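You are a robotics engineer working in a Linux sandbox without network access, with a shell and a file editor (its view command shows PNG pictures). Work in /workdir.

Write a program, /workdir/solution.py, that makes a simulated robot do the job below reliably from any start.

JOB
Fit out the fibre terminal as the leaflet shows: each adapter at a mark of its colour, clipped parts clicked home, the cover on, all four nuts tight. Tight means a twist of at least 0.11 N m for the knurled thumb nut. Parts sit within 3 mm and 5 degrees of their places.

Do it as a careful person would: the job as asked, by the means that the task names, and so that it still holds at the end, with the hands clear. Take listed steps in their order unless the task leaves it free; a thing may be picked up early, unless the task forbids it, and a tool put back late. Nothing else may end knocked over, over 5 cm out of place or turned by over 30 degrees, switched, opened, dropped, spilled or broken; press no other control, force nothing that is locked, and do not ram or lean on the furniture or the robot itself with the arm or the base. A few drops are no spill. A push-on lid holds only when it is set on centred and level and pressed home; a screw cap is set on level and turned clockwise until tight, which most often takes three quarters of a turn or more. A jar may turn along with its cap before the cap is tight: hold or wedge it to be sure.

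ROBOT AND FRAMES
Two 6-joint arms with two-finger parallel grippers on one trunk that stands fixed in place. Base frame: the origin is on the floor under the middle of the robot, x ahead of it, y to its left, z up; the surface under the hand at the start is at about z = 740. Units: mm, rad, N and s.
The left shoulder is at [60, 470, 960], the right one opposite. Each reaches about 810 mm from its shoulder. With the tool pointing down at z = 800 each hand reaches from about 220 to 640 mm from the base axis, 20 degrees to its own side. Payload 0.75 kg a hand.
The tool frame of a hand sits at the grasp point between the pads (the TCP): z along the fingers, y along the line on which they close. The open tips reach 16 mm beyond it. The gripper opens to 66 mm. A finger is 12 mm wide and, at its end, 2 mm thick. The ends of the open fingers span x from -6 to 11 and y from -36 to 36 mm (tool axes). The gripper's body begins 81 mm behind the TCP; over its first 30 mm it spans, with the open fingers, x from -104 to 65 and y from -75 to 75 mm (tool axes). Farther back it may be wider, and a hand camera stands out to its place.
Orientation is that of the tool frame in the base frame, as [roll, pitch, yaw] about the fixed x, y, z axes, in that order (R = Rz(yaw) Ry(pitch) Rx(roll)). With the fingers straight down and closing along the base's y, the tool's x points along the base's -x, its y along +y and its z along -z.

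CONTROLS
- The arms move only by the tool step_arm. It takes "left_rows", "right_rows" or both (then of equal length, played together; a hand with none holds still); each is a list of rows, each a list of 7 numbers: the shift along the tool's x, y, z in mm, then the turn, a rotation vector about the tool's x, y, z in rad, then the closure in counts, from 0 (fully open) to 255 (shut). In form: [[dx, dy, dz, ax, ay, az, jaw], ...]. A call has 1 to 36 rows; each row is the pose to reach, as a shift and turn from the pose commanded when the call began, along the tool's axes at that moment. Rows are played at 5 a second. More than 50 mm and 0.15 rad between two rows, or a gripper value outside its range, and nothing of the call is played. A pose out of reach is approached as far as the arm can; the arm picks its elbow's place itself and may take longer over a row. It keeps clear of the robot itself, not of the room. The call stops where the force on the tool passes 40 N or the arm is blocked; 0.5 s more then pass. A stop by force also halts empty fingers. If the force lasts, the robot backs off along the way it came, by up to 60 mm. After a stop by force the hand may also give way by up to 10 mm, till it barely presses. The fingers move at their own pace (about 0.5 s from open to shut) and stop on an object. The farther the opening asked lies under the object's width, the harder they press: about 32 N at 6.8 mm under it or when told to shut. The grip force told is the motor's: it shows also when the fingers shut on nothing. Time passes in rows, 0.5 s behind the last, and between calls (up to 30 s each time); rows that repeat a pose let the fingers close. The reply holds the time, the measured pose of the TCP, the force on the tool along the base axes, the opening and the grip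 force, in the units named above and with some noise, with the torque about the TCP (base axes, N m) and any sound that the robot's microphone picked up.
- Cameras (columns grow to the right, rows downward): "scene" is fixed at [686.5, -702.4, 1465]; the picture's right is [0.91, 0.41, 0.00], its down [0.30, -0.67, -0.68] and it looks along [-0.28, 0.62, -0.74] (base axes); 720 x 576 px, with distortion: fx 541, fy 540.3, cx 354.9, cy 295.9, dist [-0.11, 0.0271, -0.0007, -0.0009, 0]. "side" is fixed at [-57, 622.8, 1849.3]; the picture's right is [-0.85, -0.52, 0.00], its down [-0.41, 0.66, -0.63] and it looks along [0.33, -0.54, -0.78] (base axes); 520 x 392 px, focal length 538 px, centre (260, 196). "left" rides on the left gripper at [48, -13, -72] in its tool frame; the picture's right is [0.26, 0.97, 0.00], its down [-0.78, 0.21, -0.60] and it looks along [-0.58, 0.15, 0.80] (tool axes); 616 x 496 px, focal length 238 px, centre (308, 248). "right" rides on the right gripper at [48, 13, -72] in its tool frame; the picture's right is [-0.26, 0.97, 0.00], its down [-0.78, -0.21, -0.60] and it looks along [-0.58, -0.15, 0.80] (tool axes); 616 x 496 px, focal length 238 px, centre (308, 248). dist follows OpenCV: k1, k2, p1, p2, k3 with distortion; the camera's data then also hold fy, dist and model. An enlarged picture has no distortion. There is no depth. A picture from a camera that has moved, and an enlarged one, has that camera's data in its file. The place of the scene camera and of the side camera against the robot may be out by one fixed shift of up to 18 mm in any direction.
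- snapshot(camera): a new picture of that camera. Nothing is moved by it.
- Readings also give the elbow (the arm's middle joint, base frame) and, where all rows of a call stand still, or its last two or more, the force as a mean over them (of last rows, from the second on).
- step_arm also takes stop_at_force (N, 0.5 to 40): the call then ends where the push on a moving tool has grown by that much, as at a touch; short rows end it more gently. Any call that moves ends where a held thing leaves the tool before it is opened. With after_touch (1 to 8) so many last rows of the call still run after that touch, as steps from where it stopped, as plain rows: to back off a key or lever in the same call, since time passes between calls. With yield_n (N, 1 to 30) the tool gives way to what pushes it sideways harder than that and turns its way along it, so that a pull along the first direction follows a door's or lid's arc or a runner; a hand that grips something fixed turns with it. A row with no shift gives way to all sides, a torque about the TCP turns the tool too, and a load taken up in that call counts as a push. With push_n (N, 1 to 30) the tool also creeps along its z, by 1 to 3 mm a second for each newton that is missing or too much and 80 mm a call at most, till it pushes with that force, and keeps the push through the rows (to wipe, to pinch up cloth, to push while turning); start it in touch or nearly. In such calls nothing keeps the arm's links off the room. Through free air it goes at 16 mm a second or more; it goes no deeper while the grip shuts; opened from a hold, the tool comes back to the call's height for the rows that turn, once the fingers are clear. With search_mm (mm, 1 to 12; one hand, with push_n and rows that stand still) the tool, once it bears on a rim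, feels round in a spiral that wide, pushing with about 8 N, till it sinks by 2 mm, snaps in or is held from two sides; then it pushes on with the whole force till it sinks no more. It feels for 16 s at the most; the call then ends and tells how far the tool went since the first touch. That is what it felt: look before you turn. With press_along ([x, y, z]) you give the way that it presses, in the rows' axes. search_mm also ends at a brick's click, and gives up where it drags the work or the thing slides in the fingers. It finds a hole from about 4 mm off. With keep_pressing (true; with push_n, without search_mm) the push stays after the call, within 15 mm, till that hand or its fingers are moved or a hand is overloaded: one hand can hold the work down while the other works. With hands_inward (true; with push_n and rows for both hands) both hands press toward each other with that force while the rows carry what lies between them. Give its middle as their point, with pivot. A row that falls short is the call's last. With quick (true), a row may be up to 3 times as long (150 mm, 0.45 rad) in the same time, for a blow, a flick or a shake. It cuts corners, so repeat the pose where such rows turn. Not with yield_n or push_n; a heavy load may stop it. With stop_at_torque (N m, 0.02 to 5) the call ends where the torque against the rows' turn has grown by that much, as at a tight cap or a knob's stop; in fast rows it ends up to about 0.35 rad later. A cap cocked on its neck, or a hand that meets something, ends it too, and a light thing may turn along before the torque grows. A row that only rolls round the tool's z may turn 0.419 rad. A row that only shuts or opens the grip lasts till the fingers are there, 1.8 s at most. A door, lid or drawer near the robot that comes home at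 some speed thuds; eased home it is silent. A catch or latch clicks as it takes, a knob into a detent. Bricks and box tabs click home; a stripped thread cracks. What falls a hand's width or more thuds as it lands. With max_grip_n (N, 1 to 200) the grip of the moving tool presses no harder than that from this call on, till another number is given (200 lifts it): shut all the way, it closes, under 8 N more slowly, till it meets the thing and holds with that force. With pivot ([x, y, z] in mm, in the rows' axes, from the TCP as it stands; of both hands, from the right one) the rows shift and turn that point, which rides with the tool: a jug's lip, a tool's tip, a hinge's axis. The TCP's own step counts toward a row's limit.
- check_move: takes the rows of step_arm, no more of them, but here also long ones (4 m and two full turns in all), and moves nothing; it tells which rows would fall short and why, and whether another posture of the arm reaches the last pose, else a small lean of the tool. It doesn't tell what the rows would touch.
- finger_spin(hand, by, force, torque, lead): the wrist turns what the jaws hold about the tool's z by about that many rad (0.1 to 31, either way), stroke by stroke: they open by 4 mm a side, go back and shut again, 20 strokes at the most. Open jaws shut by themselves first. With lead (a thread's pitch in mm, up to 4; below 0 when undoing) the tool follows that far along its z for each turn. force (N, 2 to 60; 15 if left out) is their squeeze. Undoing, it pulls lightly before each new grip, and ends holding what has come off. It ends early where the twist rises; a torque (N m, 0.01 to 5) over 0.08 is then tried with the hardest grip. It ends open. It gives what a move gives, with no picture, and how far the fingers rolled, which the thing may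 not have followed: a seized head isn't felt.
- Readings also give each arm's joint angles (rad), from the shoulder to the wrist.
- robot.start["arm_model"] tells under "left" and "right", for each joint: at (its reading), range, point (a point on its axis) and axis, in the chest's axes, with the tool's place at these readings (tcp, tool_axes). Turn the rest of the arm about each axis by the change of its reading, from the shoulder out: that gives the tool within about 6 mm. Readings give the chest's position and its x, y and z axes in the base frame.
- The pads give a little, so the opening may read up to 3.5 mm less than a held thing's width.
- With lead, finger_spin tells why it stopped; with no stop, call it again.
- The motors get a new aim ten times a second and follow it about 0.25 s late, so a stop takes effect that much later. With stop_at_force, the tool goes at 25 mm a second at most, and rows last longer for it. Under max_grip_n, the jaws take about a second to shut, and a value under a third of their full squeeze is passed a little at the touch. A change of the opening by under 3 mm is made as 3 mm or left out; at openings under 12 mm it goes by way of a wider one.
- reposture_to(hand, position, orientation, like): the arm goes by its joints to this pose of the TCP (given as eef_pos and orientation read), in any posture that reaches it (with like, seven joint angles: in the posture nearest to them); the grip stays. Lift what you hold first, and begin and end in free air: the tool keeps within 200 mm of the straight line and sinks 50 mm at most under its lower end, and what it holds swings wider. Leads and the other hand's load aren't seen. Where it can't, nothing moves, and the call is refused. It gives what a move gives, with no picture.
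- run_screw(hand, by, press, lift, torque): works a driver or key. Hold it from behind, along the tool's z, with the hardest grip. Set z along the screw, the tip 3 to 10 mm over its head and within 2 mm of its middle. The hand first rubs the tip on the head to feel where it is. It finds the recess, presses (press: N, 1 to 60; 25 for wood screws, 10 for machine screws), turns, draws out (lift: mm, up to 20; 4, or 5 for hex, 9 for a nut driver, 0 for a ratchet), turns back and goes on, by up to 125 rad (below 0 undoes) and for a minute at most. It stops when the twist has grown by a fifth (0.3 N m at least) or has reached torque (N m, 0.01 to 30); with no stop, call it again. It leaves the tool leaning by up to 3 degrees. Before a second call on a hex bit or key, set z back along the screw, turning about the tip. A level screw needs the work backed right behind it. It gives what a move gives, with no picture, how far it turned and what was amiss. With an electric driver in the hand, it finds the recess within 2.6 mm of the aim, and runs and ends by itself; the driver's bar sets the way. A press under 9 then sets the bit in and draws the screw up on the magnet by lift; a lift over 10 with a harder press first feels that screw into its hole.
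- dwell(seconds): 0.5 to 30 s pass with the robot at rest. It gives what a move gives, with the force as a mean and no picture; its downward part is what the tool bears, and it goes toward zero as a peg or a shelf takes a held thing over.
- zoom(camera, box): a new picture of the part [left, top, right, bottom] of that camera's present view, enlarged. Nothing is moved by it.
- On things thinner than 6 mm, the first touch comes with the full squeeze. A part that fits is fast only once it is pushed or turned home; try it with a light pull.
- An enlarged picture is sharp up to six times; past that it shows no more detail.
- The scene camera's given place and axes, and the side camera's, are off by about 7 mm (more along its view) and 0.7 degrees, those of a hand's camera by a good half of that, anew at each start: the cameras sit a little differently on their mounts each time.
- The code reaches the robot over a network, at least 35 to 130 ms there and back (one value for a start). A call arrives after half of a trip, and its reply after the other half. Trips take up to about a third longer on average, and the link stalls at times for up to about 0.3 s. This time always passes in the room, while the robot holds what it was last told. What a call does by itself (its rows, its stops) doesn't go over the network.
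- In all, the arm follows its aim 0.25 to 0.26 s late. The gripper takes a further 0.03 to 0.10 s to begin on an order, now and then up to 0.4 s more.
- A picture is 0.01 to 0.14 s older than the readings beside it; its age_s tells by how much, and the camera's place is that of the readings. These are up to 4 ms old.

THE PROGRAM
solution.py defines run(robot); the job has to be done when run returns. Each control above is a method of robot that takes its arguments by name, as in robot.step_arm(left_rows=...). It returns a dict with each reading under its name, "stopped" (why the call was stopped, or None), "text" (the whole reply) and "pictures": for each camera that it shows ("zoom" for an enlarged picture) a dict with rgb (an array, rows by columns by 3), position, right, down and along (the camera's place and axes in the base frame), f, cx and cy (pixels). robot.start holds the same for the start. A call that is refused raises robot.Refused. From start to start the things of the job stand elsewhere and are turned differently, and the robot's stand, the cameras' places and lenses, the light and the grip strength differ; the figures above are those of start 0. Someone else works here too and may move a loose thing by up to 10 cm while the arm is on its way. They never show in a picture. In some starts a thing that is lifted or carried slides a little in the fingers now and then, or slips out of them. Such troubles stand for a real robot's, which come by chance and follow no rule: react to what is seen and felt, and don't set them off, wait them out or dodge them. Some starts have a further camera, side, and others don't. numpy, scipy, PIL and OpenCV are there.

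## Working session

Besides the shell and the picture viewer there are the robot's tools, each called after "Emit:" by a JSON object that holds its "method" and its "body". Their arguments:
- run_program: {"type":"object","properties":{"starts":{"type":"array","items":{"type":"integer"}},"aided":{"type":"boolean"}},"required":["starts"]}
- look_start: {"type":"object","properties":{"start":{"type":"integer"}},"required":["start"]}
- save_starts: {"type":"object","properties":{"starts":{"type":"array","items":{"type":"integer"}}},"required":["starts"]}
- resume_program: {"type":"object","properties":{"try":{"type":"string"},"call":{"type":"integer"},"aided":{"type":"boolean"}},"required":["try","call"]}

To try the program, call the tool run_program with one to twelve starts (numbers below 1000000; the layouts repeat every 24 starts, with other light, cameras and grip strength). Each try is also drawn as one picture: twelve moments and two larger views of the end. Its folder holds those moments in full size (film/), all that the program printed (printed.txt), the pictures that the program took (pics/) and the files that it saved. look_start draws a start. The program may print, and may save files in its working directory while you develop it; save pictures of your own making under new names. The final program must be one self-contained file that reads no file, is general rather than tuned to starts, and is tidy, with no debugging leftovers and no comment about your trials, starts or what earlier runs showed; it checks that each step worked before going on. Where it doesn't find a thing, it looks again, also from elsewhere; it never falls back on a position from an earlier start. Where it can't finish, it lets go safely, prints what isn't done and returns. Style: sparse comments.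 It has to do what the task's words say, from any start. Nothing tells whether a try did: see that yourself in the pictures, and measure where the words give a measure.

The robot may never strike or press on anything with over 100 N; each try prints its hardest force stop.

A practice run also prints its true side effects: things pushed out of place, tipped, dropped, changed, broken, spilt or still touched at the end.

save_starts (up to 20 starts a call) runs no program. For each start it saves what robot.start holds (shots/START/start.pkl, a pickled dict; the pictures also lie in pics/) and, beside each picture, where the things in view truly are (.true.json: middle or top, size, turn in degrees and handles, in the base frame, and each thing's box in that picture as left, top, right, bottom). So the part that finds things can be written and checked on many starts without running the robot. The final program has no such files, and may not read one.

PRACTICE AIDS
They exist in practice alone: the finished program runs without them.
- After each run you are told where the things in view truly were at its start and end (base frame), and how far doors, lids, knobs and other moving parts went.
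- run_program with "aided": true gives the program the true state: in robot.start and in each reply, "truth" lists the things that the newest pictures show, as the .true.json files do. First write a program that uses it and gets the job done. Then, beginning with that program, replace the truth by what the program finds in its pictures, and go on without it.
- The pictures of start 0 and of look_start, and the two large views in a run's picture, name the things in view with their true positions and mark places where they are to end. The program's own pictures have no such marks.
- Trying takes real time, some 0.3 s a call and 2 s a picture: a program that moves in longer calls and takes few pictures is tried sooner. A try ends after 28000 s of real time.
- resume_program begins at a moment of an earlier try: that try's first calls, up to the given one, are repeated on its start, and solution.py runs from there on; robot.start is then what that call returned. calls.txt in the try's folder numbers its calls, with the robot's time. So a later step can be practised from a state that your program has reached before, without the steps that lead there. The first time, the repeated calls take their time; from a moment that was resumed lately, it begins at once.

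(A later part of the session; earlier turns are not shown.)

```bash
cd /workdir && cat src/g_eye.py src/h_bench.py
```

```text
# ---------------------------------------------------------------- hand cameras

class Sight(View):
    """A hand camera's picture, with the fingers masked."""

    def __init__(self, arm, picture):
        super().__init__(picture)
        self.motors = arm.chain.ik(camera_pose(picture) @ inv(arm.told_mount))
        self.opening = arm.opening
        self.place(arm)

    def place(self, arm):
        self.tool = arm.chain.fk(self.motors + arm.offset)
        self.camera = self.tool @ arm.mount
        self.eye = self.camera[:3, 3]
        blind = np.zeros(self.rgb.shape[:2], np.uint8)
        for side in (-1, 1):
            for levels in ((TIP, -45), (-45, -55, -65, -75, -85)):
                C = apply(inv(arm.mount), finger(self.opening, side, levels, 0.5))
                cv2.fillConvexPoly(blind, cv2.convexHull(self.project(C[C[:, 2] > 5]).astype(np.int32)), 1)
        self.blind, self.slopes = cv2.dilate(blind, np.ones((3, 3))) > 0, {}

    def pixels(self, P):
        return self.project(apply(inv(self.camera), P))

    def ground(self, uv, z):
        rays = self.rays(uv) @ self.camera[:3, :3].T
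        return self.eye + rays * (z - self.eye[2]) / np.minimum(rays[..., 2:], -1e-3)


def snapshot(arm):
    return Sight(arm, arm.robot.snapshot(camera=arm.name)["pictures"][arm.name])


def close_up(arm, point, radius):
    """An enlarged picture of a ball round a point, or None where that is out of view."""
    picture = arm.robot.start["pictures"][arm.name]
    size = np.array(picture["rgb"].shape[1::-1])
    C = apply(inv(arm.tool @ arm.mount), point)
    middle = C[:2] / max(C[2], 1) * picture["f"] + size / 2
    if (middle < 0).any() or (middle > size).any():
        return None
    half = np.clip(radius * picture["f"] * norm(C) / C[2] ** 2 / size[1], 1 / 12, 0.5) * size
    middle = np.clip(middle, half, size - half)
    box = np.r_[np.ceil(middle - half), np.floor(middle + half)].astype(int).tolist()
    return Sight(arm, arm.robot.zoom(camera=arm.name, box=box)["pictures"]["zoom"])


def viewpoint(arm, point, distance, R, ahead=0.1):
    """The tool pose with orientation R whose camera sees the point clear of the fingers."""
    return pose(point - R @ (arm.mount[:3, 3] + distance * unit([-ahead, -0.003 * arm.mount[1, 3], 1])), R)


def leaning(yaw, tilt=0.0, towards=0.0):
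    """Tool orientation: turned by yaw from the start's, the fingers then swung out of the vertical towards a heading."""
    return rot(np.array([np.sin(towards), -np.cos(towards), 0]) * tilt) @ rot(Z * yaw) @ DOWN


def shell_candidates(view, table):
    """Poses suggested by pale patches of the shell's size."""
    light = cv2.GaussianBlur(view.rgb.astype(np.float32), (0, 0), 1.2)[..., :2].mean(2)
    grid = np.stack(np.meshgrid(*map(np.arange, view.size)), -1)
    P = view.ground(grid, table + 14)
    bench = (np.abs(P[..., 0] - 430) < 260) & (np.abs(P[..., 1]) < 480) & ~view.blind
    found = []
    for ratio in (1.3, 1.18, 1.45) if bench.sum() > 2000 else ():
        pale = (light > ratio * np.median(light[bench])) & bench
        pale = cv2.morphologyEx(pale.astype(np.uint8), cv2.MORPH_CLOSE, np.ones((5, 5)))
        count, labels = cv2.connectedComponents(cv2.morphologyEx(pale, cv2.MORPH_OPEN, np.ones((9, 9))))
        for k in range(1, count):
            middle, (a, b), turn = cv2.minAreaRect(P[labels == k, :2].astype(np.float32))
            if 160 < max(a, b) < 275 and 100 < min(a, b) < 185:
                W = flat(*middle, table, rad(turn) + (b > a) * PI / 2)
                if all(norm(W[:3, 3] - V[:3, 3]) > 8 for V in found):
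                    found += [W, W @ turned(Z, PI)]
    return found


def fit_shell(view, W, things=((SHELL, HERE),), widths=(2.5, 6, 12)):
    """The best fit of the shell round a guess, searching ever wider until one is convincing."""
    edges = lambda T: Edges(view, things, T, floor=HERE)
    start = inv(view.camera) @ W
    best = Fit(start)
    for width in widths:
        T = hunt(edges, start, SHELL.centre, ((width, 2, 0.025, 2.2),), int(500 * width))
        T = hunt(edges, T, SHELL.centre, ((2, 1.5, 0.02, 1.8), (1.2, 1, 0.01, 1.2)))
        best = max(best, refine([edges(T)], T, T, spread(20, 5), (3, 1.5, 0.8)), key=lambda fit: fit.support)
        if best.support > 0.77:
            break
    return best


class FingerEdges(Edges):
    """The outlines of the fingers' ends, for a tool at T in the camera's frame."""

    def __init__(self, view, T):
        self.view, P, D = view, [], []
        for side in (-1, 1):
            corners = finger(view.opening, side, (TIP, -15))
            ring = cv2.convexHull(view.project(apply(T, corners)).astype(np.float32), returnPoints=False)[:, 0]
            for i, j in zip(ring, np.roll(ring, -1)):
                if min(i, j) < 4 and i ^ j in (1, 2, 4):
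                    s = np.linspace(0.1, 0.9, int(norm(corners[j] - corners[i]) / 1.2) + 1)
                    P.append(corners[i] + s[:, None] * (corners[j] - corners[i]))
                    D.append(np.tile(unit(corners[j] - corners[i]), (len(s), 1)))
        self.P, self.D = np.vstack(P), np.vstack(D)
        self.change, self.weight = -np.ones_like(self.P), np.ones(len(self.P))
        self.sure = self.weight > 0


def fit_fingers(arm, sight):
    """Where the tool lies in its camera's frame."""
    view = View(dict(rgb=sight.rgb, f=sight.f, cx=sight.c[0] + 0.5, cy=sight.c[1] + 0.5))
    view.opening, told = sight.opening, inv(arm.told_mount)
    stages = ((4, 0, 0.05, 2.5), (1.5, 0, 0.02, 1.0), (0.5, 0, 0.01, 0.4))
    T = hunt(lambda T: FingerEdges(view, T), told, Z * TIP, stages)
    return refine([FingerEdges(view, T)], T, told, spread(8, 0.4), (1.5, 0.8, 0.5))


def adjoint(T):
    """Maps a nudge of a frame to the same motion as a nudge of the frame at T in it."""
    R, p = T[:3, :3], T[:3, 3]
    return np.block([[R.T, R.T @ np.cross(p, np.eye(3))], [np.zeros((3, 3)), R.T]])


def calibrate(arms, W):
    """Joint offsets and camera mounts that best explain the arms' sightings of the shell; returns its pose."""
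    play = np.diag(np.r_[0.15, 0.15, 0.15, rad([0.12, 0.12, 0.08])] ** 2)
    root = lambda covariance: np.linalg.cholesky(inv(covariance)).T
    rows = []
    for k, arm in enumerate(arms):
        for motors, fit in arm.sightings:
            A = np.eye(6) if motors is None else adjoint(arm.mount @ fit.T)
            rows.append((k, motors, fit.T, root(inv(fit.info + spread(20, 5)) + A @ play @ A.T)))
    sigma = np.r_[100, 100, 2, 1, np.tile(np.r_[rad([1, 0.5, 0.5, 3, 1, 3]), 4, 4, 6, rad([0.4, 0.4, 0.4])], len(arms))]
    W = flat(W[0, 3], W[1, 3], TABLE, heading(W[:, 0]))

    def misses(x):
        shell, own = W @ flat(*x[:4]), x[4:].reshape(-1, 2, 6)
        to_camera = [inv(nudge(arm.told_mount, d[1])) for arm, d in zip(arms, own)]
        return np.array([L @ gap(T, to_camera[k] if motors is None else
                                 to_camera[k] @ inv(arms[k].chain.fk(motors + own[k, 0])) @ shell)
                         for k, motors, T, L in rows])

    x = np.r_[np.zeros(4), np.ravel([(arm.offset, gap(arm.told_mount, arm.mount)) for arm in arms])]
    for scale in (40, 20, 8, 4, 4):
        miss = misses(x)
        trust = 1 / np.sqrt(1 + (norm(miss, axis=1, keepdims=True) / scale) ** 2)
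        J = np.array([((misses(x + d) - miss) * trust).ravel() for d in np.diag(sigma) * 1e-4]).T / 1e-4
        x = x - sigma * np.linalg.solve(J.T @ J + np.eye(len(x)), J.T @ (miss * trust).ravel() + x / sigma)
    for arm, (offset, mount) in zip(arms, x[4:].reshape(-1, 2, 6)):
        arm.offset, arm.mount = offset, nudge(arm.told_mount, mount)
    return W @ flat(*x[:4]), norm(misses(x), axis=1)


# ---------------------------------------------------------------- the bench

ON_SIDE = [rot(X * PI / 2), rot(-X * PI / 2)]


class Kind:
    """A sort of part: its look, the point where it is pinched, and the axis across which it is held for fitting."""

    def __init__(self, name, shape, count, pinch, across, push, flips=False, bulk=None, weight=0.0, spans=None, ends=0):
        self.name, self.shape, self.count, self.push, self.weight = name, shape, count, push, weight
        self.pinch, self.across, self.round = np.array(pinch, float), across, across is None
        self.flips = flips  # upside down is as good as upright
        self.guided = np.array([(-ends, 0, 0), (ends, 0, 0)], float)
        self.bulk = bulk or shape
        self.spans = np.array(spans or shape.size, float)
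        self.radius = norm(self.bulk.size) / 2
        lo, hi = self.bulk.centre - self.bulk.size / 2, self.bulk.centre + self.bulk.size / 2
        grid = np.stack(np.meshgrid(*(np.linspace(a, b, int((b - a) / 14) + 2) for a, b in zip(lo, hi))), -1).reshape(-1, 3)
        if not len(self.bulk.lo):
            grid[:, :2] *= np.minimum(hi[0] / np.maximum(norm(grid[:, :2], axis=1, keepdims=True), 1e-6), 1)
        self.hull = grid

    def resting(self, R, x, y):
        """The pose on the table with that orientation and the middle over x, y."""
        middle = R @ self.bulk.centre
        return pose((x - middle[0], y - middle[1], TABLE - (self.hull @ R[2]).min()), R)


COVER_BULK = Shape([(-100, 100, -68, 68, 0, 18, GLASS), (-32, 32, -8, 8, 0, 33.4, WHITE), (-120, 120, -9, 9, 0, 18, WHITE)])
shell_kind = Kind("shell", SHELL, 1, (PINS[0], 20, 10), None, 0, weight=1.5, spans=(12, 12, 99))
spool = Kind("spool", SPOOL, 2, (0, 0, 14.5), None, 18)
splitter = Kind("splitter", SPLITTER, 1, (0, 0, 10.5), 1, 22, flips=True, ends=28)
blue_adapter, green_adapter = (Kind(name + " adapter", adapter_shape(colour), 3, (0, 0, 5.3), 1, 22, flips=True)
                               for name, colour in (("blue", BLUE), ("green", GREEN)))
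grommet = Kind("grommet", GROMMET, 2, (0, 0, 8), 1, 22)
clamp = Kind("clamp", CLAMP, 1, (0, 0, 5), 1, 8, flips=True, ends=26)
nut = Kind("nut", NUT, 4, (0, 0, 9), None, 4)
deck = Kind("deck", DECK, 1, (0, 0, 5.5), 1, 18, ends=43)
holder = Kind("holder", HOLDER, 2, (0, 0, 9.5), 1, 22)
cover = Kind("cover", COVER, 1, (0, 0, 25), 1, 10, bulk=COVER_BULK, weight=1.0, spans=(99, 16, 99), ends=111)
LOOSE = (spool, splitter, blue_adapter, green_adapter, grommet, clamp, nut, deck, holder, cover)


class Part:
    def __init__(self, kind, T):
        self.kind, self.T = kind, T

    @property
    def middle(self):
        return apply(self.T, self.kind.bulk.centre)


class Site:
    """A part's place in the shell; entry is how far above it the part first meets what guides it."""

    def __init__(self, kind, at, entry):
        self.kind, self.at, self.entry, self.done = kind, pose(at), entry, False


def leaflet_steps(colours):
    deck_top = 15.65 + 3.6
    return ([Site(spool, (x, -10, 4), 14.3) for x in POSTS] + [Site(splitter, (46, -29, 4), 5.8)]
            + [Site(kind, (x, -63.5, 11.3), 10.7) for kind, x in zip(colours, SLOTS)]
            + [Site(grommet, (x, 66.5, 4), 18) for x in NOTCHES] + [Site(clamp, (-57, 38, 12), 14)]
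            + [Site(nut, (x, 38, 19.6), 6.4) for x in CLAMP_STUDS] + [Site(deck, (44, 20, 15.65), 10)]
            + [Site(holder, (44 + x, 20, deck_top), 4.8) for x in (-19, 19)] + [Site(cover, (0, 0, 22), 12.6)]
            + [Site(nut, (x, 0, 40), 7.3) for x in COVER_STUDS])


MAP_CORNER, MAP_SIZE = np.array([0.0, -800.0]), (1600, 900)
PLATFORM_X, PLATFORM_TOP = 172, 836


def cells(P):
    """Columns and rows of points in the 1 mm maps."""
    i = np.clip(np.round(P[..., :2] - MAP_CORNER), 0, np.array(MAP_SIZE[::-1]) - 1).astype(np.int32)
    return i[..., ::-1]


def look_up(chart, P):
    i = cells(P)
    return chart[i[..., 1], i[..., 0]]


def disc(radius):
    return cv2.getStructuringElement(cv2.MORPH_ELLIPSE, (2 * radius + 1,) * 2)


def solids(shape):
    """The corner points of each of a shape's solids."""
    boxes = [np.array([[x, y, z] for x in (a[0], b[0]) for y in (a[1], b[1]) for z in (a[2], b[2])])
             for a, b in zip(shape.lo, shape.hi)]
    ring = np.arange(12) * PI / 6
    return boxes + [np.array([[x + r * np.cos(a), y + r * np.sin(a), z] for a in ring for z in (z0, z1)])
                    for x, y, r, z0, z1, _ in shape.cyl]


class Relief:
    """Heights of all that the hands must keep clear of, and the room left for setting things down."""

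    def __init__(self, ground, usable, parts):
        heights = ground.copy()
        blocks = [apply(part.T, P) for part in parts for P in solids(part.kind.bulk)]
        for P in sorted(blocks, key=lambda P: P[:, 2].max()):
            cv2.fillConvexPoly(heights, cv2.convexHull(cells(P).copy()), float(P[:, 2].max()))
        heights = np.maximum(heights, ground)
        self.fine = cv2.dilate(heights, disc(1))
        self.coarse = cv2.dilate(heights, disc(8)) + 3
        self.room = cv2.distanceTransform((heights < TABLE + 1).astype(np.uint8), cv2.DIST_L2, 3) * usable

    def clearance(self, tools, opening, held=None):
        """The least height of the hand, and of points that it holds, over the relief, for a stack of tool poses."""
        R, p = np.swapaxes(tools[:, :3, :3], 1, 2), tools[:, None, :3, 3]
        apart = np.sign(FINGERS[:, 1:2]) * tools[:, None, :3, 1] * np.reshape(opening, (-1, 1, 1)) / 2
        body = BODY if held is None else np.vstack([BODY, held])
        return np.minimum(*((P[..., 2] - look_up(chart, P)).min(1)
                            for P, chart in ((FINGERS @ R + p + apart, self.fine), (body @ R + p, self.coarse))))
```

```bash
cd /workdir && cat src/i_plan.py src/j_hands.py
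```

```text
# ---------------------------------------------------------------- planning grips and moves

def strain(arm, tools):
    """A cost of reaching tool poses: small in the middle of the arm's range, infinite beyond it."""
    q = arm.chain.ik(tools)
    over = lambda value, width: np.maximum(value / width, 0) ** 2
    cost = (over(1.0 - q[..., 2], 0.4) + over(q[..., 1] - 1.1, 0.12) + over(0.7 - q[..., 4], 0.3)
            + over(q[..., 4] - 1.85, 0.3) + over(np.abs(q[..., 3]) - 0.7, 0.8) + over(np.abs(q[..., 5]) - 1.9, 1.6))
    return np.where(within_reach(q), cost, np.inf)


def poses(p, R):
    T = np.zeros(np.broadcast_shapes(p.shape[:-1], R.shape[:-2]) + (4, 4))
    T[..., :3, :3], T[..., :3, 3], T[..., 3, 3] = R, p, 1
    return T


def combos(*values):
    return [v.ravel() for v in np.meshgrid(*map(np.asarray, values), indexing="ij")]


def upright(kind, T):
    return (abs(T[2, 2]) if kind.flips else T[2, 2]) > 0.9


def cross_ways(kind, T):
    """The level directions across which a part can be gripped: heading, width, and its length the other way."""
    R = T[:3, :3]
    if kind.round and abs(R[2, 2]) > 0.7:
        return [(a, kind.spans[0], 0) for a in np.arange(12) * PI / 12]
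    if kind.round:
        return [(heading(R[:, 2]) + PI / 2, kind.spans[0], 0), (heading(R[:, 2]), kind.spans[2], 0)]
    level = np.argsort(np.abs(R[2]))[:2]
    return [(heading(R[:, i]), kind.spans[i], min(kind.spans[j], 70)) for i, j in (level, level[::-1]) if kind.spans[i] < 58]


class Grips:
    """Tool poses that grip a part, with the jaws' openings, the widths gripped and their costs."""

    def __init__(self, tools, opening, width, tilt, cost):
        self.tools, self.opening, self.width, self.tilt, self.cost = tools, opening, width, tilt, cost

    def __len__(self):
        return len(self.cost)

    def __getitem__(self, i):
        return Grips(self.tools[i], self.opening[i], self.width[i], self.tilt[i], self.cost[i])

    def feasible(self, arm, relief):
        """Those that the arm can take without touching anything, best first."""
        cost = self.cost + strain(arm, self.tools)
        grips = Grips(self.tools, self.opening, self.width, self.tilt, cost)[np.isfinite(cost)]
        if len(grips):
            clear = relief.clearance(grips.tools, grips.opening)
            roomy = relief.clearance(grips.tools, grips.opening + 5)
            grips.cost = np.where(clear > 0.3, grips.cost + 0.5 * (roomy < 0.3), np.inf)
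        order = np.argsort(grips.cost)
        return grips[order[np.isfinite(grips.cost[order])]]


def grips_on(kind, T, ways, tilts=(0,), rolls=(0,), skews=(0,), shifts=(0,), pad=PAD_X):
    """Grips across the given ways: tilted about the closing line, rolled, turned askew or shifted along the part."""
    way, side, tilt, roll, skew, shift, gap_each = combos(range(len(ways)), (0, PI), rad(tilts), rad(rolls), rad(skews),
                                                          shifts, (4.5, 2.5))
    angle, width, length = np.array(ways)[way].T
    R = about(2, angle + side + skew - PI / 2) @ DOWN @ about(1, tilt) @ about(0, roll)
    flat_down = abs(T[2, 2]) > 0.9
    pinch = apply(T, kind.bulk.centre) if not flat_down else apply(T, kind.pinch)
    if flat_down and T[2, 2] < 0:
        pinch[2] = apply(T, kind.bulk.centre * 2 - kind.pinch)[2] if kind.flips else apply(T, kind.bulk.centre)[2]
    along = np.c_[-np.sin(angle), np.cos(angle), 0 * angle] * (shift * np.maximum(length - 24, 0) / 2)[:, None]
    tools = poses(pinch + along - R @ np.array([pad, 0, TIP - 3.5]), R)
    opening = np.minimum(width / np.cos(skew) + 12 * np.abs(np.tan(skew)) + 2 * gap_each, OPEN)
    lowest = (tools[:, 2, 3] + R[:, 2, 2] * TIP + np.minimum(R[:, 2, 0] * -1.6, R[:, 2, 0] * 8.3)
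              - np.abs(R[:, 2, 1]) * (opening / 2 + 1.4))
    tools[:, 2, 3] += np.maximum(TABLE + 1.4 - lowest, 0)
    top = apply(T, kind.hull)[:, 2].max()
    higher_tip = np.maximum(lowest, TABLE + 1.4) + np.abs(R[:, 2, 1]) * (opening + width) / 2
    cost = ((tilt / 0.55) ** 2 + (roll / 0.2) ** 2 + (skew / 0.25) ** 2 + np.abs(shift) + 0.4 * (gap_each < 3)
            + 0.01 * width)
    keep = (higher_tip < top - 2) & ((length > 24) | (shift == 0))
    return Grips(tools, opening, width, tilt, cost)[keep]


def fitting_grips(kind, T):
    """The upright grips with which a part goes into the shell."""
    ways = cross_ways(kind, T) if kind.round else [(heading(T[:3, kind.across]), kind.spans[kind.across], 0)]
    return grips_on(kind, T, ways, pad=1.0 if kind is nut else PAD_X)


def carrying_grips(kind, T):
    if kind in (shell_kind, cover):
        return grips_on(kind, T, cross_ways(kind, T), tilts=(0, 8, -8, 16, -16, 24, -24))
    crooked = dict(rolls=(0, 12, -12), skews=(0, 18, -18), shifts=(0, 1, -1))
    return grips_on(kind, T, cross_ways(kind, T), tilts=(0, 12, -12, 24, -24, 33, -33, 40, -40, -45, -49),
                    **({} if kind.round else crooked))


def site_tools(site, W):
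    """The tool poses in which a part can be held when it sits at its site."""
    kind, T = site.kind, W @ site.at
    ways = [(heading(T[:3, 1]), kind.spans[1], 0)]
    if kind is nut:
        ways = [(heading(T[:3, 1]) + a, kind.spans[1], 0) for a in np.arange(4) * PI / 4]
    return grips_on(kind, T, ways).tools[::2]


def fitters(arms, site, W):
    return [arm for arm in arms if strain(arm, site_tools(site, W)).min() < 1.3]


class Move:
    """Picking a part up and setting it down elsewhere, where it comes to rest at T."""

    def __init__(self, arm, grip, release, T, cost):
        self.arm, self.grip, self.release, self.T, self.cost = arm, grip, release, T, cost


SPOTS = np.stack(combos(np.arange(200, 640, 12.0), np.arange(-520, 420, 12.0)), -1)
RESIDUE = rad(14)


def set_downs(arm, kind, grips, T, after, relief, wish, limit):
    """Moves with one of the grips that leave the part turned by after (one rotation for each grip), or that about z."""
    spots = SPOTS[(look_up(relief.room, SPOTS) > kind.bulk.size.min() / 2 + 6) & np.isfinite(wish(SPOTS))]
    rng, found = np.random.default_rng(len(spots)), []
    for k in range(len(grips) if len(spots) else 0):
        grip, (tipped, settled) = grips[k], after(grips[k])
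        spot, yaw = spots[rng.integers(len(spots), size=1500)], rng.uniform(-PI, PI, 1500)
        turn = poses(np.c_[spot, 0 * yaw], about(2, yaw))
        rest = kind.resting(settled @ T[:3, :3], 0, 0)
        tools = turn @ kind.resting(tipped @ T[:3, :3], 0, 0) @ inv(T) @ grip.tools
        tools[:, 2, 3] += 0.5
        cost = grip.cost + strain(arm, tools) + wish(spot) + 0.1 * np.abs(yaw) + norm(spot - T[:2, 3], axis=1) / 600
        best = np.argsort(cost)[:min(np.isfinite(cost).sum(), 400)]
        if len(best):
            foot = apply(rest, kind.hull) @ np.swapaxes(turn[best, :3, :3], 1, 2) + turn[best, None, :3, 3]
            room = look_up(relief.room, foot).min(1)
            free = (room > 6) & (relief.clearance(tools[best], grip.opening + 3) > 0.3)
            total = np.where(free, cost[best] + 2 * np.maximum(1 - room / 24, 0), np.inf)
            found += [Move(arm, grip, tools[best[i]], turn[best[i]] @ rest, total[i])
                      for i in np.argsort(total)[:limit] if free[i]]
    return found


def varied(grips, count):
    """The best grips that differ in their leaning."""
    chosen = []
    for k, tool in enumerate(grips.tools):
        if len(chosen) < count and all(np.abs(tool[:3, :3] - grips.tools[j, :3, :3]).max() > 0.19 for j in chosen):
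            chosen.append(k)
    return grips[np.array(chosen, int)]


def carries(arm, kind, T, around, without, wish, limit=2):
    grips = varied(carrying_grips(kind, T).feasible(arm, around), 12)
    return set_downs(arm, kind, grips, T, lambda grip: (np.eye(3), np.eye(3)), without, wish, limit)


def tippings(arm, kind, T, around, without, wish, limit=2):
    """Moves that tip a part over by a quarter turn towards standing; it drops the last bit by itself."""
    top = T[:3, 2]
    ways = [way for way in cross_ways(kind, T) if abs(np.cos(way[0]) * top[0] + np.sin(way[0]) * top[1]) < 0.3]
    if not ways:
        return []
    grips = grips_on(kind, T, ways, tilts=(-38, -43, -47, 30, 35), skews=(0,))
    if abs(top[2]) < 0.7 and not kind.flips:
        grips = grips[grips.tools[:, :3, 2] @ top < 0]

    def after(grip):
        axis = -np.sign(grip.tilt) * grip.tools[:3, 1]
        return rot(axis * (PI / 2 - RESIDUE)), rot(axis * PI / 2)

    return set_downs(arm, kind, varied(grips.feasible(arm, around), 4), T, after, without, wish, limit)


def near_shoulders(arms, avoid=None):
    """A wish for spots that are well within the reach of one of these arms."""
    def wish(spots):
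        r = np.min([norm(spots - arm.chain.shoulder[:2], axis=1) for arm in arms], 0)
        cost = (np.maximum(r - 480, 0) / 90) ** 2 + (np.maximum(270 - spots[:, 0], 0) / 50) ** 2
        return cost if avoid is None else np.where(avoid(spots), np.inf, cost)
    return wish


class Planner:
    """Finds the few moves that bring a part upright to where a fitting arm can take it."""

    def __init__(self, arms, relief_with, kind):
        self.arms, self.relief_with, self.kind = arms, relief_with, kind
        self.without = relief_with(None)

    def take(self, T, takers):
        """The best arm and grip for fitting the part that lies at T, if any."""
        if not upright(self.kind, T):
            return None
        around = self.relief_with(T)
        options = [(arm, fitting_grips(self.kind, T).feasible(arm, around)) for arm in takers]
        options = [(arm, grips[0]) for arm, grips in options if len(grips)]
        return min(options, key=lambda option: option[1].cost, default=None)

    def moves(self, T, takers, tip):
        around, wish = self.relief_with(T), near_shoulders(takers)
        found = [move for arm in self.arms
                 for move in (tippings if tip else carries)(arm, self.kind, T, around, self.without, wish)]
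        return sorted(found, key=lambda move: move.cost)

    def route(self, T, takers, depth):
        """A list of that many moves after which the part can be taken, or None."""
        if depth == 0:
            return [] if self.take(T, takers) else None
        quarters = 0 if upright(self.kind, T) else 1 if abs(T[2, 2]) < 0.7 else 2
        options = self.moves(T, takers if depth == 1 else self.arms, True)[:6] if 0 < quarters <= depth else []
        if quarters < depth:
            options += self.moves(T, takers, False)[:(12, 8, 4, 3)[depth - 1]]
        for move in options:
            rest = self.route(move.T, takers, depth - 1)
            if rest is not None:
                return [move] + rest
        return None


def shell_distance(points, spots, yaws):
    """How far points lie outside the shell, for each of its poses."""
    d = points[None, :, :2] - spots[:, None]
    cos, sin = np.cos(yaws)[:, None], np.sin(yaws)[:, None]
    x, y = np.abs(d[..., 0] * cos + d[..., 1] * sin), np.abs(d[..., 1] * cos - d[..., 0] * sin)
    return np.minimum(np.hypot(np.maximum(x - 100, 0), np.maximum(y - 69, 0)), np.hypot(np.maximum(x - 113, 0), y) - 8)


def swept_distance(points, W, spots, yaws):
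    """The same along the shell's straight way from W to each pose."""
    yaw = heading(W[:, 0])
    return np.min([shell_distance(points, W[:2, 3] + s * (spots - W[:2, 3]), yaw + s * (yaws - yaw))
                   for s in (0.25, 0.5, 0.75, 1)], 0)


def shell_places(arms, W, sites, parts, usable):
    """Poses to drag the shell to so that every site is in reach, with the parts in the way, easiest first."""
    dx, dy, turn = combos(np.arange(-200, 101, 10.0), np.arange(-200, 201, 10.0), rad(np.arange(-90, 91, 7.5)))
    spots, yaws = W[:2, 3] + np.c_[dx, dy], heading(W[:, 0]) + turn
    place = lambda P: P @ np.swapaxes(about(2, yaws), 1, 2)[..., :2] + spots[:, None]
    at = place(np.array([site.at[:3, 3] for site in sites]))
    reach = np.min([norm(at - arm.chain.shoulder[:2], axis=2) for arm in arms], 0)
    cost = ((np.maximum(reach.max(1) - 550, 0) / 22) ** 2 + (np.maximum(300 - at[..., 0].min(1), 0) / 40) ** 2
            + np.hypot(dx, dy) / 250 + 0.5 * np.abs(turn) + 0.7 * ((dx != 0) | (dy != 0) | (turn != 0)))
    rim = np.array([(x, y, 0) for x in (-95, 0, 95) for y in (-63, 63)] + [(x, 0, 0) for x in COVER_STUDS])
    good = (reach.max(1) < 582) & (at[..., 0].min(1) > 250) & look_up(usable, place(rim)).all(1)
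    for part in parts:
        if part.kind is cover:
            shoulder = min((arm.chain.shoulder for arm in arms), key=lambda p: norm(p - part.middle))
            good &= norm(spots - shoulder[:2], axis=1) < 578
    spots, yaws, cost = spots[good], yaws[good], cost[good]
    moved = (norm(spots - W[:2, 3], axis=1) > 1) | (np.abs(yaws - heading(W[:, 0])) > 0.01)
    blocked = []
    for part in parts:
        foot = np.unique(np.round(apply(part.T, part.kind.hull)[:, :2] / 4) * 4, axis=0)
        blocked.append(moved & (swept_distance(foot, W, spots, yaws).min(1) < 10))
        cost = cost + blocked[-1] * {cover: 8, deck: 1.6}.get(part.kind, 1)
    return [(flat(*spots[k], TABLE, yaws[k]), [part for part, b in zip(parts, blocked) if b[k]])
            for k in np.argsort(cost)[:200]]


# ---------------------------------------------------------------- moving about, picking up and setting down

def fit_thing(view, shape, T, others, info, stages, reaches=(1.5, 0.8, 0.5)):
    """Fits a shape that is expected at T in the base frame; info and stages are along the base's axes."""
    F = pose(apply(T, shape.centre))
    own, start = inv(F) @ T, inv(view.camera) @ F

    def edges(C):
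        back = inv(view.camera @ C)
        return Edges(view, [(shape, own)], C, [(s, back @ at) for s, at in others], pose(Z * (TABLE - F[2, 3])))

    C = hunt(edges, start, np.zeros(3), stages, 500)
    fit = refine([edges(C)], C, start, info, reaches)
    fit.world = view.camera @ fit.T @ own
    return fit


def levelled(kind, T):
    """The resting pose on the table that is nearest to T."""
    R = T[:3, :3]
    k = np.abs(R[2]).argmax()
    up = unit(R[:, 2] * [1, 1, 0]) if kind.round and k < 2 else Z * np.sign(R[2, k])
    now = R[:, 2] if kind.round and k < 2 else R[:, k]
    return kind.resting(rot(unit(np.cross(now, up)) * angle_between(now, up)) @ R, *apply(T, kind.bulk.centre)[:2])


ON_TABLE = spread((6, 6, 1.0), (0.4, 0.4, 12))
NEARBY = (((2.5, 2.5, 0.3), (0.1, 0.1, 6), 0.002, 1.5), ((0.8, 0.8, 0.3), (0.1, 0.1, 2), 0.002, 0.6))


class Bench:
    """What is known of the table, and the arms' ways across it."""

    def __init__(self, robot):
        self.robot = robot
        self.arms = [Arm(robot, "right"), Arm(robot, "left")]
        self.shell, self.loose, self.sites = Part(shell_kind, None), [], []
        self.ground = np.full(MAP_SIZE[::-1], TABLE, np.float32)
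        self.ground[:PLATFORM_X] = PLATFORM_TOP
        self.usable = np.zeros(self.ground.shape, np.uint8)
        self.held, self.grasp = None, None

    @property
    def W(self):
        return self.shell.T

    def seated(self):
        return [Part(site.kind, self.W @ site.at) for site in self.sites if site.done]

    def parts(self, but=None):
        return [part for part in [self.shell] + self.seated() + self.loose if part is not but and part is not self.held]

    def relief(self, but=None, extra=()):
        return Relief(self.ground, self.usable, self.parts(but) + list(extra))

    def around(self, point, but=None, within=70):
        return [(part.kind.shape, part.T) for part in self.parts(but)
                if norm((part.middle - point)[:2]) < within + part.kind.radius]

    def park(self, arm):
        T = pose((300, 1.15 * arm.chain.shoulder[1], 990), DOWN)
        if norm(arm.tool[:3, 3] - T[:3, 3]) > 25:
            self.go(arm, T)

    def travel(self, arm, T, jaw=None):
        for other in self.arms:
            if other is not arm:
                self.park(other)
        self.go(arm, T, jaw)

    def go(self, arm, T, jaw=None):
        """Up, across and down again, no higher than what lies between demands."""
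        relief, start = self.relief(), arm.tool
        load = None if self.held is None else apply(self.grasp, self.held.kind.hull)
        opening = max(arm.opening, jaw or 0)
        lowest = lambda tool: apply(tool, np.vstack([FINGERS, BODY] + ([] if load is None else [load])))[:, 2].min()

        def column(tool, level):
            rise = max(level - lowest(tool), 0)
            qs = arm.chain.ik(np.array([shifted(tool, Z * h) for h in np.linspace(0, rise, int(rise / 22) + 2)]))
            qs[1:, 2] = np.maximum(qs[1:, 2], np.minimum(qs[0, 2], 0.55))
            return list(qs)

        for level in TABLE + np.array([14, 24, 36, 50, 65, 85, 110, 150, 200]):
            up, down = column(start, level), column(T, level)[::-1]
            a, b = up[-1], down[0]
            count = int(np.abs((b - a) * [14, 12, 10, 8, 8, 8]).max()) + 2
            across = np.array([arm.chain.fk(a + (b - a) * s) for s in np.linspace(0, 1, 6 * count)])
            if min(relief.clearance(across, o, load).min() for o in (opening, arm.opening)) > 7:
                break
        s = np.linspace(0, 1, count + 1)[1:]
        across = [a + (b - a) * u for u in 0.5 * s + 0.25 * (1 - np.cos(PI * s))]
        rising = norm(up[-1] - up[0]) > 1e-3
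        if rising and jaw is not None and not arm.glide(up[1:], rest=False):
            raise Trouble("the arm was stopped on its way up")
        path = (up[1:] + [a] if rising and jaw is None else []) + across
        if not arm.glide(path + ([b] + down[1:] if norm(down[-1] - b) > 1e-3 else []), jaw):
            raise Trouble("the arm was stopped on its way")

    def sight_part(self, arm, part):
        """Fits a loose part from where the hand is; returns its pose as that arm sees it, or None."""
        view = close_up(arm, part.middle, part.kind.radius + 9)
        if view is None:
            return None
        fit = fit_thing(view, part.kind.shape, part.T, self.around(part.middle, part), ON_TABLE, NEARBY)
        LOG(view, fit, "sight " + part.kind.name)
        return fit.world if fit.support > 0.62 and fit.count > 30 else None

    def pick(self, arm, part, grip):
        """Has a last look at the part from just above it, and takes it."""
        kind, planned = part.kind, part.T
        look = nudge(grip.tools, (-7, 0, -45, 0, 0, 0))
        relief = self.relief()
        while relief.clearance(look[None], grip.opening + 8)[0] < 5 and look[2, 3] < 900:
            look = shifted(look, Z * 6)
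        self.travel(arm, look, jaw=grip.opening)
        seen = self.sight_part(arm, part)
        if seen is None:
            raise Lost(part)
        if kind.round and abs(planned[2, 2]) > 0.9:
            seen = shifted(planned, apply(seen, kind.bulk.centre) - part.middle)
        part.T = levelled(kind, seen)
        change = gap(planned, part.T)
        if norm(change[:3]) > 4 or norm(change[3:]) > 0.14:
            raise Trouble("the " + kind.name + " lies a little differently")
        tool = shifted(part.T @ inv(planned) @ grip.tools, apply(seen, kind.bulk.centre) - part.middle)
        above = shifted(tool, Z * max(apply(part.T, kind.hull)[:, 2].max() + 8 - apply(tool, Z * TIP)[2], 8))
        way = np.array([arm.chain.fk(q) for q in arm.line(above, 6)])
        if relief.clearance(way, grip.opening).min() < 2:
            self.go(arm, above)
        aim = arm.settle_over(above, [Z * TIP], 1.1, 3)
        down = [arm.chain.ik(shifted(aim, (tool - above)[:3, 3] * s)) for s in (0.4, 0.75, 1)]
        if not arm.glide(down) or arm.tool[2, 3] > tool[2, 3] + 4:
            arm.slide(shifted(above, Z * 15))
            raise Lost(part)
        SAY("pick", kind.name, arm.name, "miss", gap(tool, arm.tool)[:3], "z", seen[2, 3] - part.T[2, 3], "change", change[:3])
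        arm.stay(3, jaw=0)
        SAY("  opening", arm.opening, grip.width)
        if not grip.width - 4.5 < arm.opening < grip.width + 3:
            arm.stay(2, jaw=grip.opening + 4)
            arm.slide(shifted(above, Z * 15))
            raise Lost(part)
        self.held, self.grasp = part, inv(arm.tool) @ shifted(part.T, apply(seen, kind.bulk.centre) - part.middle)
        self.grasp[1, 3] -= apply(self.grasp, kind.pinch if abs(part.T[2, 2]) > 0.9 else kind.bulk.centre)[1]
        self.width, arm.load = arm.opening, kind.weight

    def check_hold(self, arm):
        if abs(arm.opening - self.width) > 4:
            raise Lost(self.held)

    def let_go(self, arm, each=3.0, rise=30):
        arm.load = 0.0
        arm.play([arm.command(arm.q)] * 3, jaw=min(self.width + 1.5 + 2 * each, OPEN))
        self.held = None
        arm.slide(shifted(arm.tool, Z * rise), 10, rest=False)

    def carry(self, part, move):
        arm = move.arm
        self.pick(arm, part, move.grip)
        self.travel(arm, shifted(move.release, Z * 6))
        self.check_hold(arm)
        arm.slide(move.release, 3)
        part.T = move.T
        self.let_go(arm)


class Lost(Trouble):
    def __init__(self, part):
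        super().__init__("the " + part.kind.name + " is not where it should be")
        self.part = part
```

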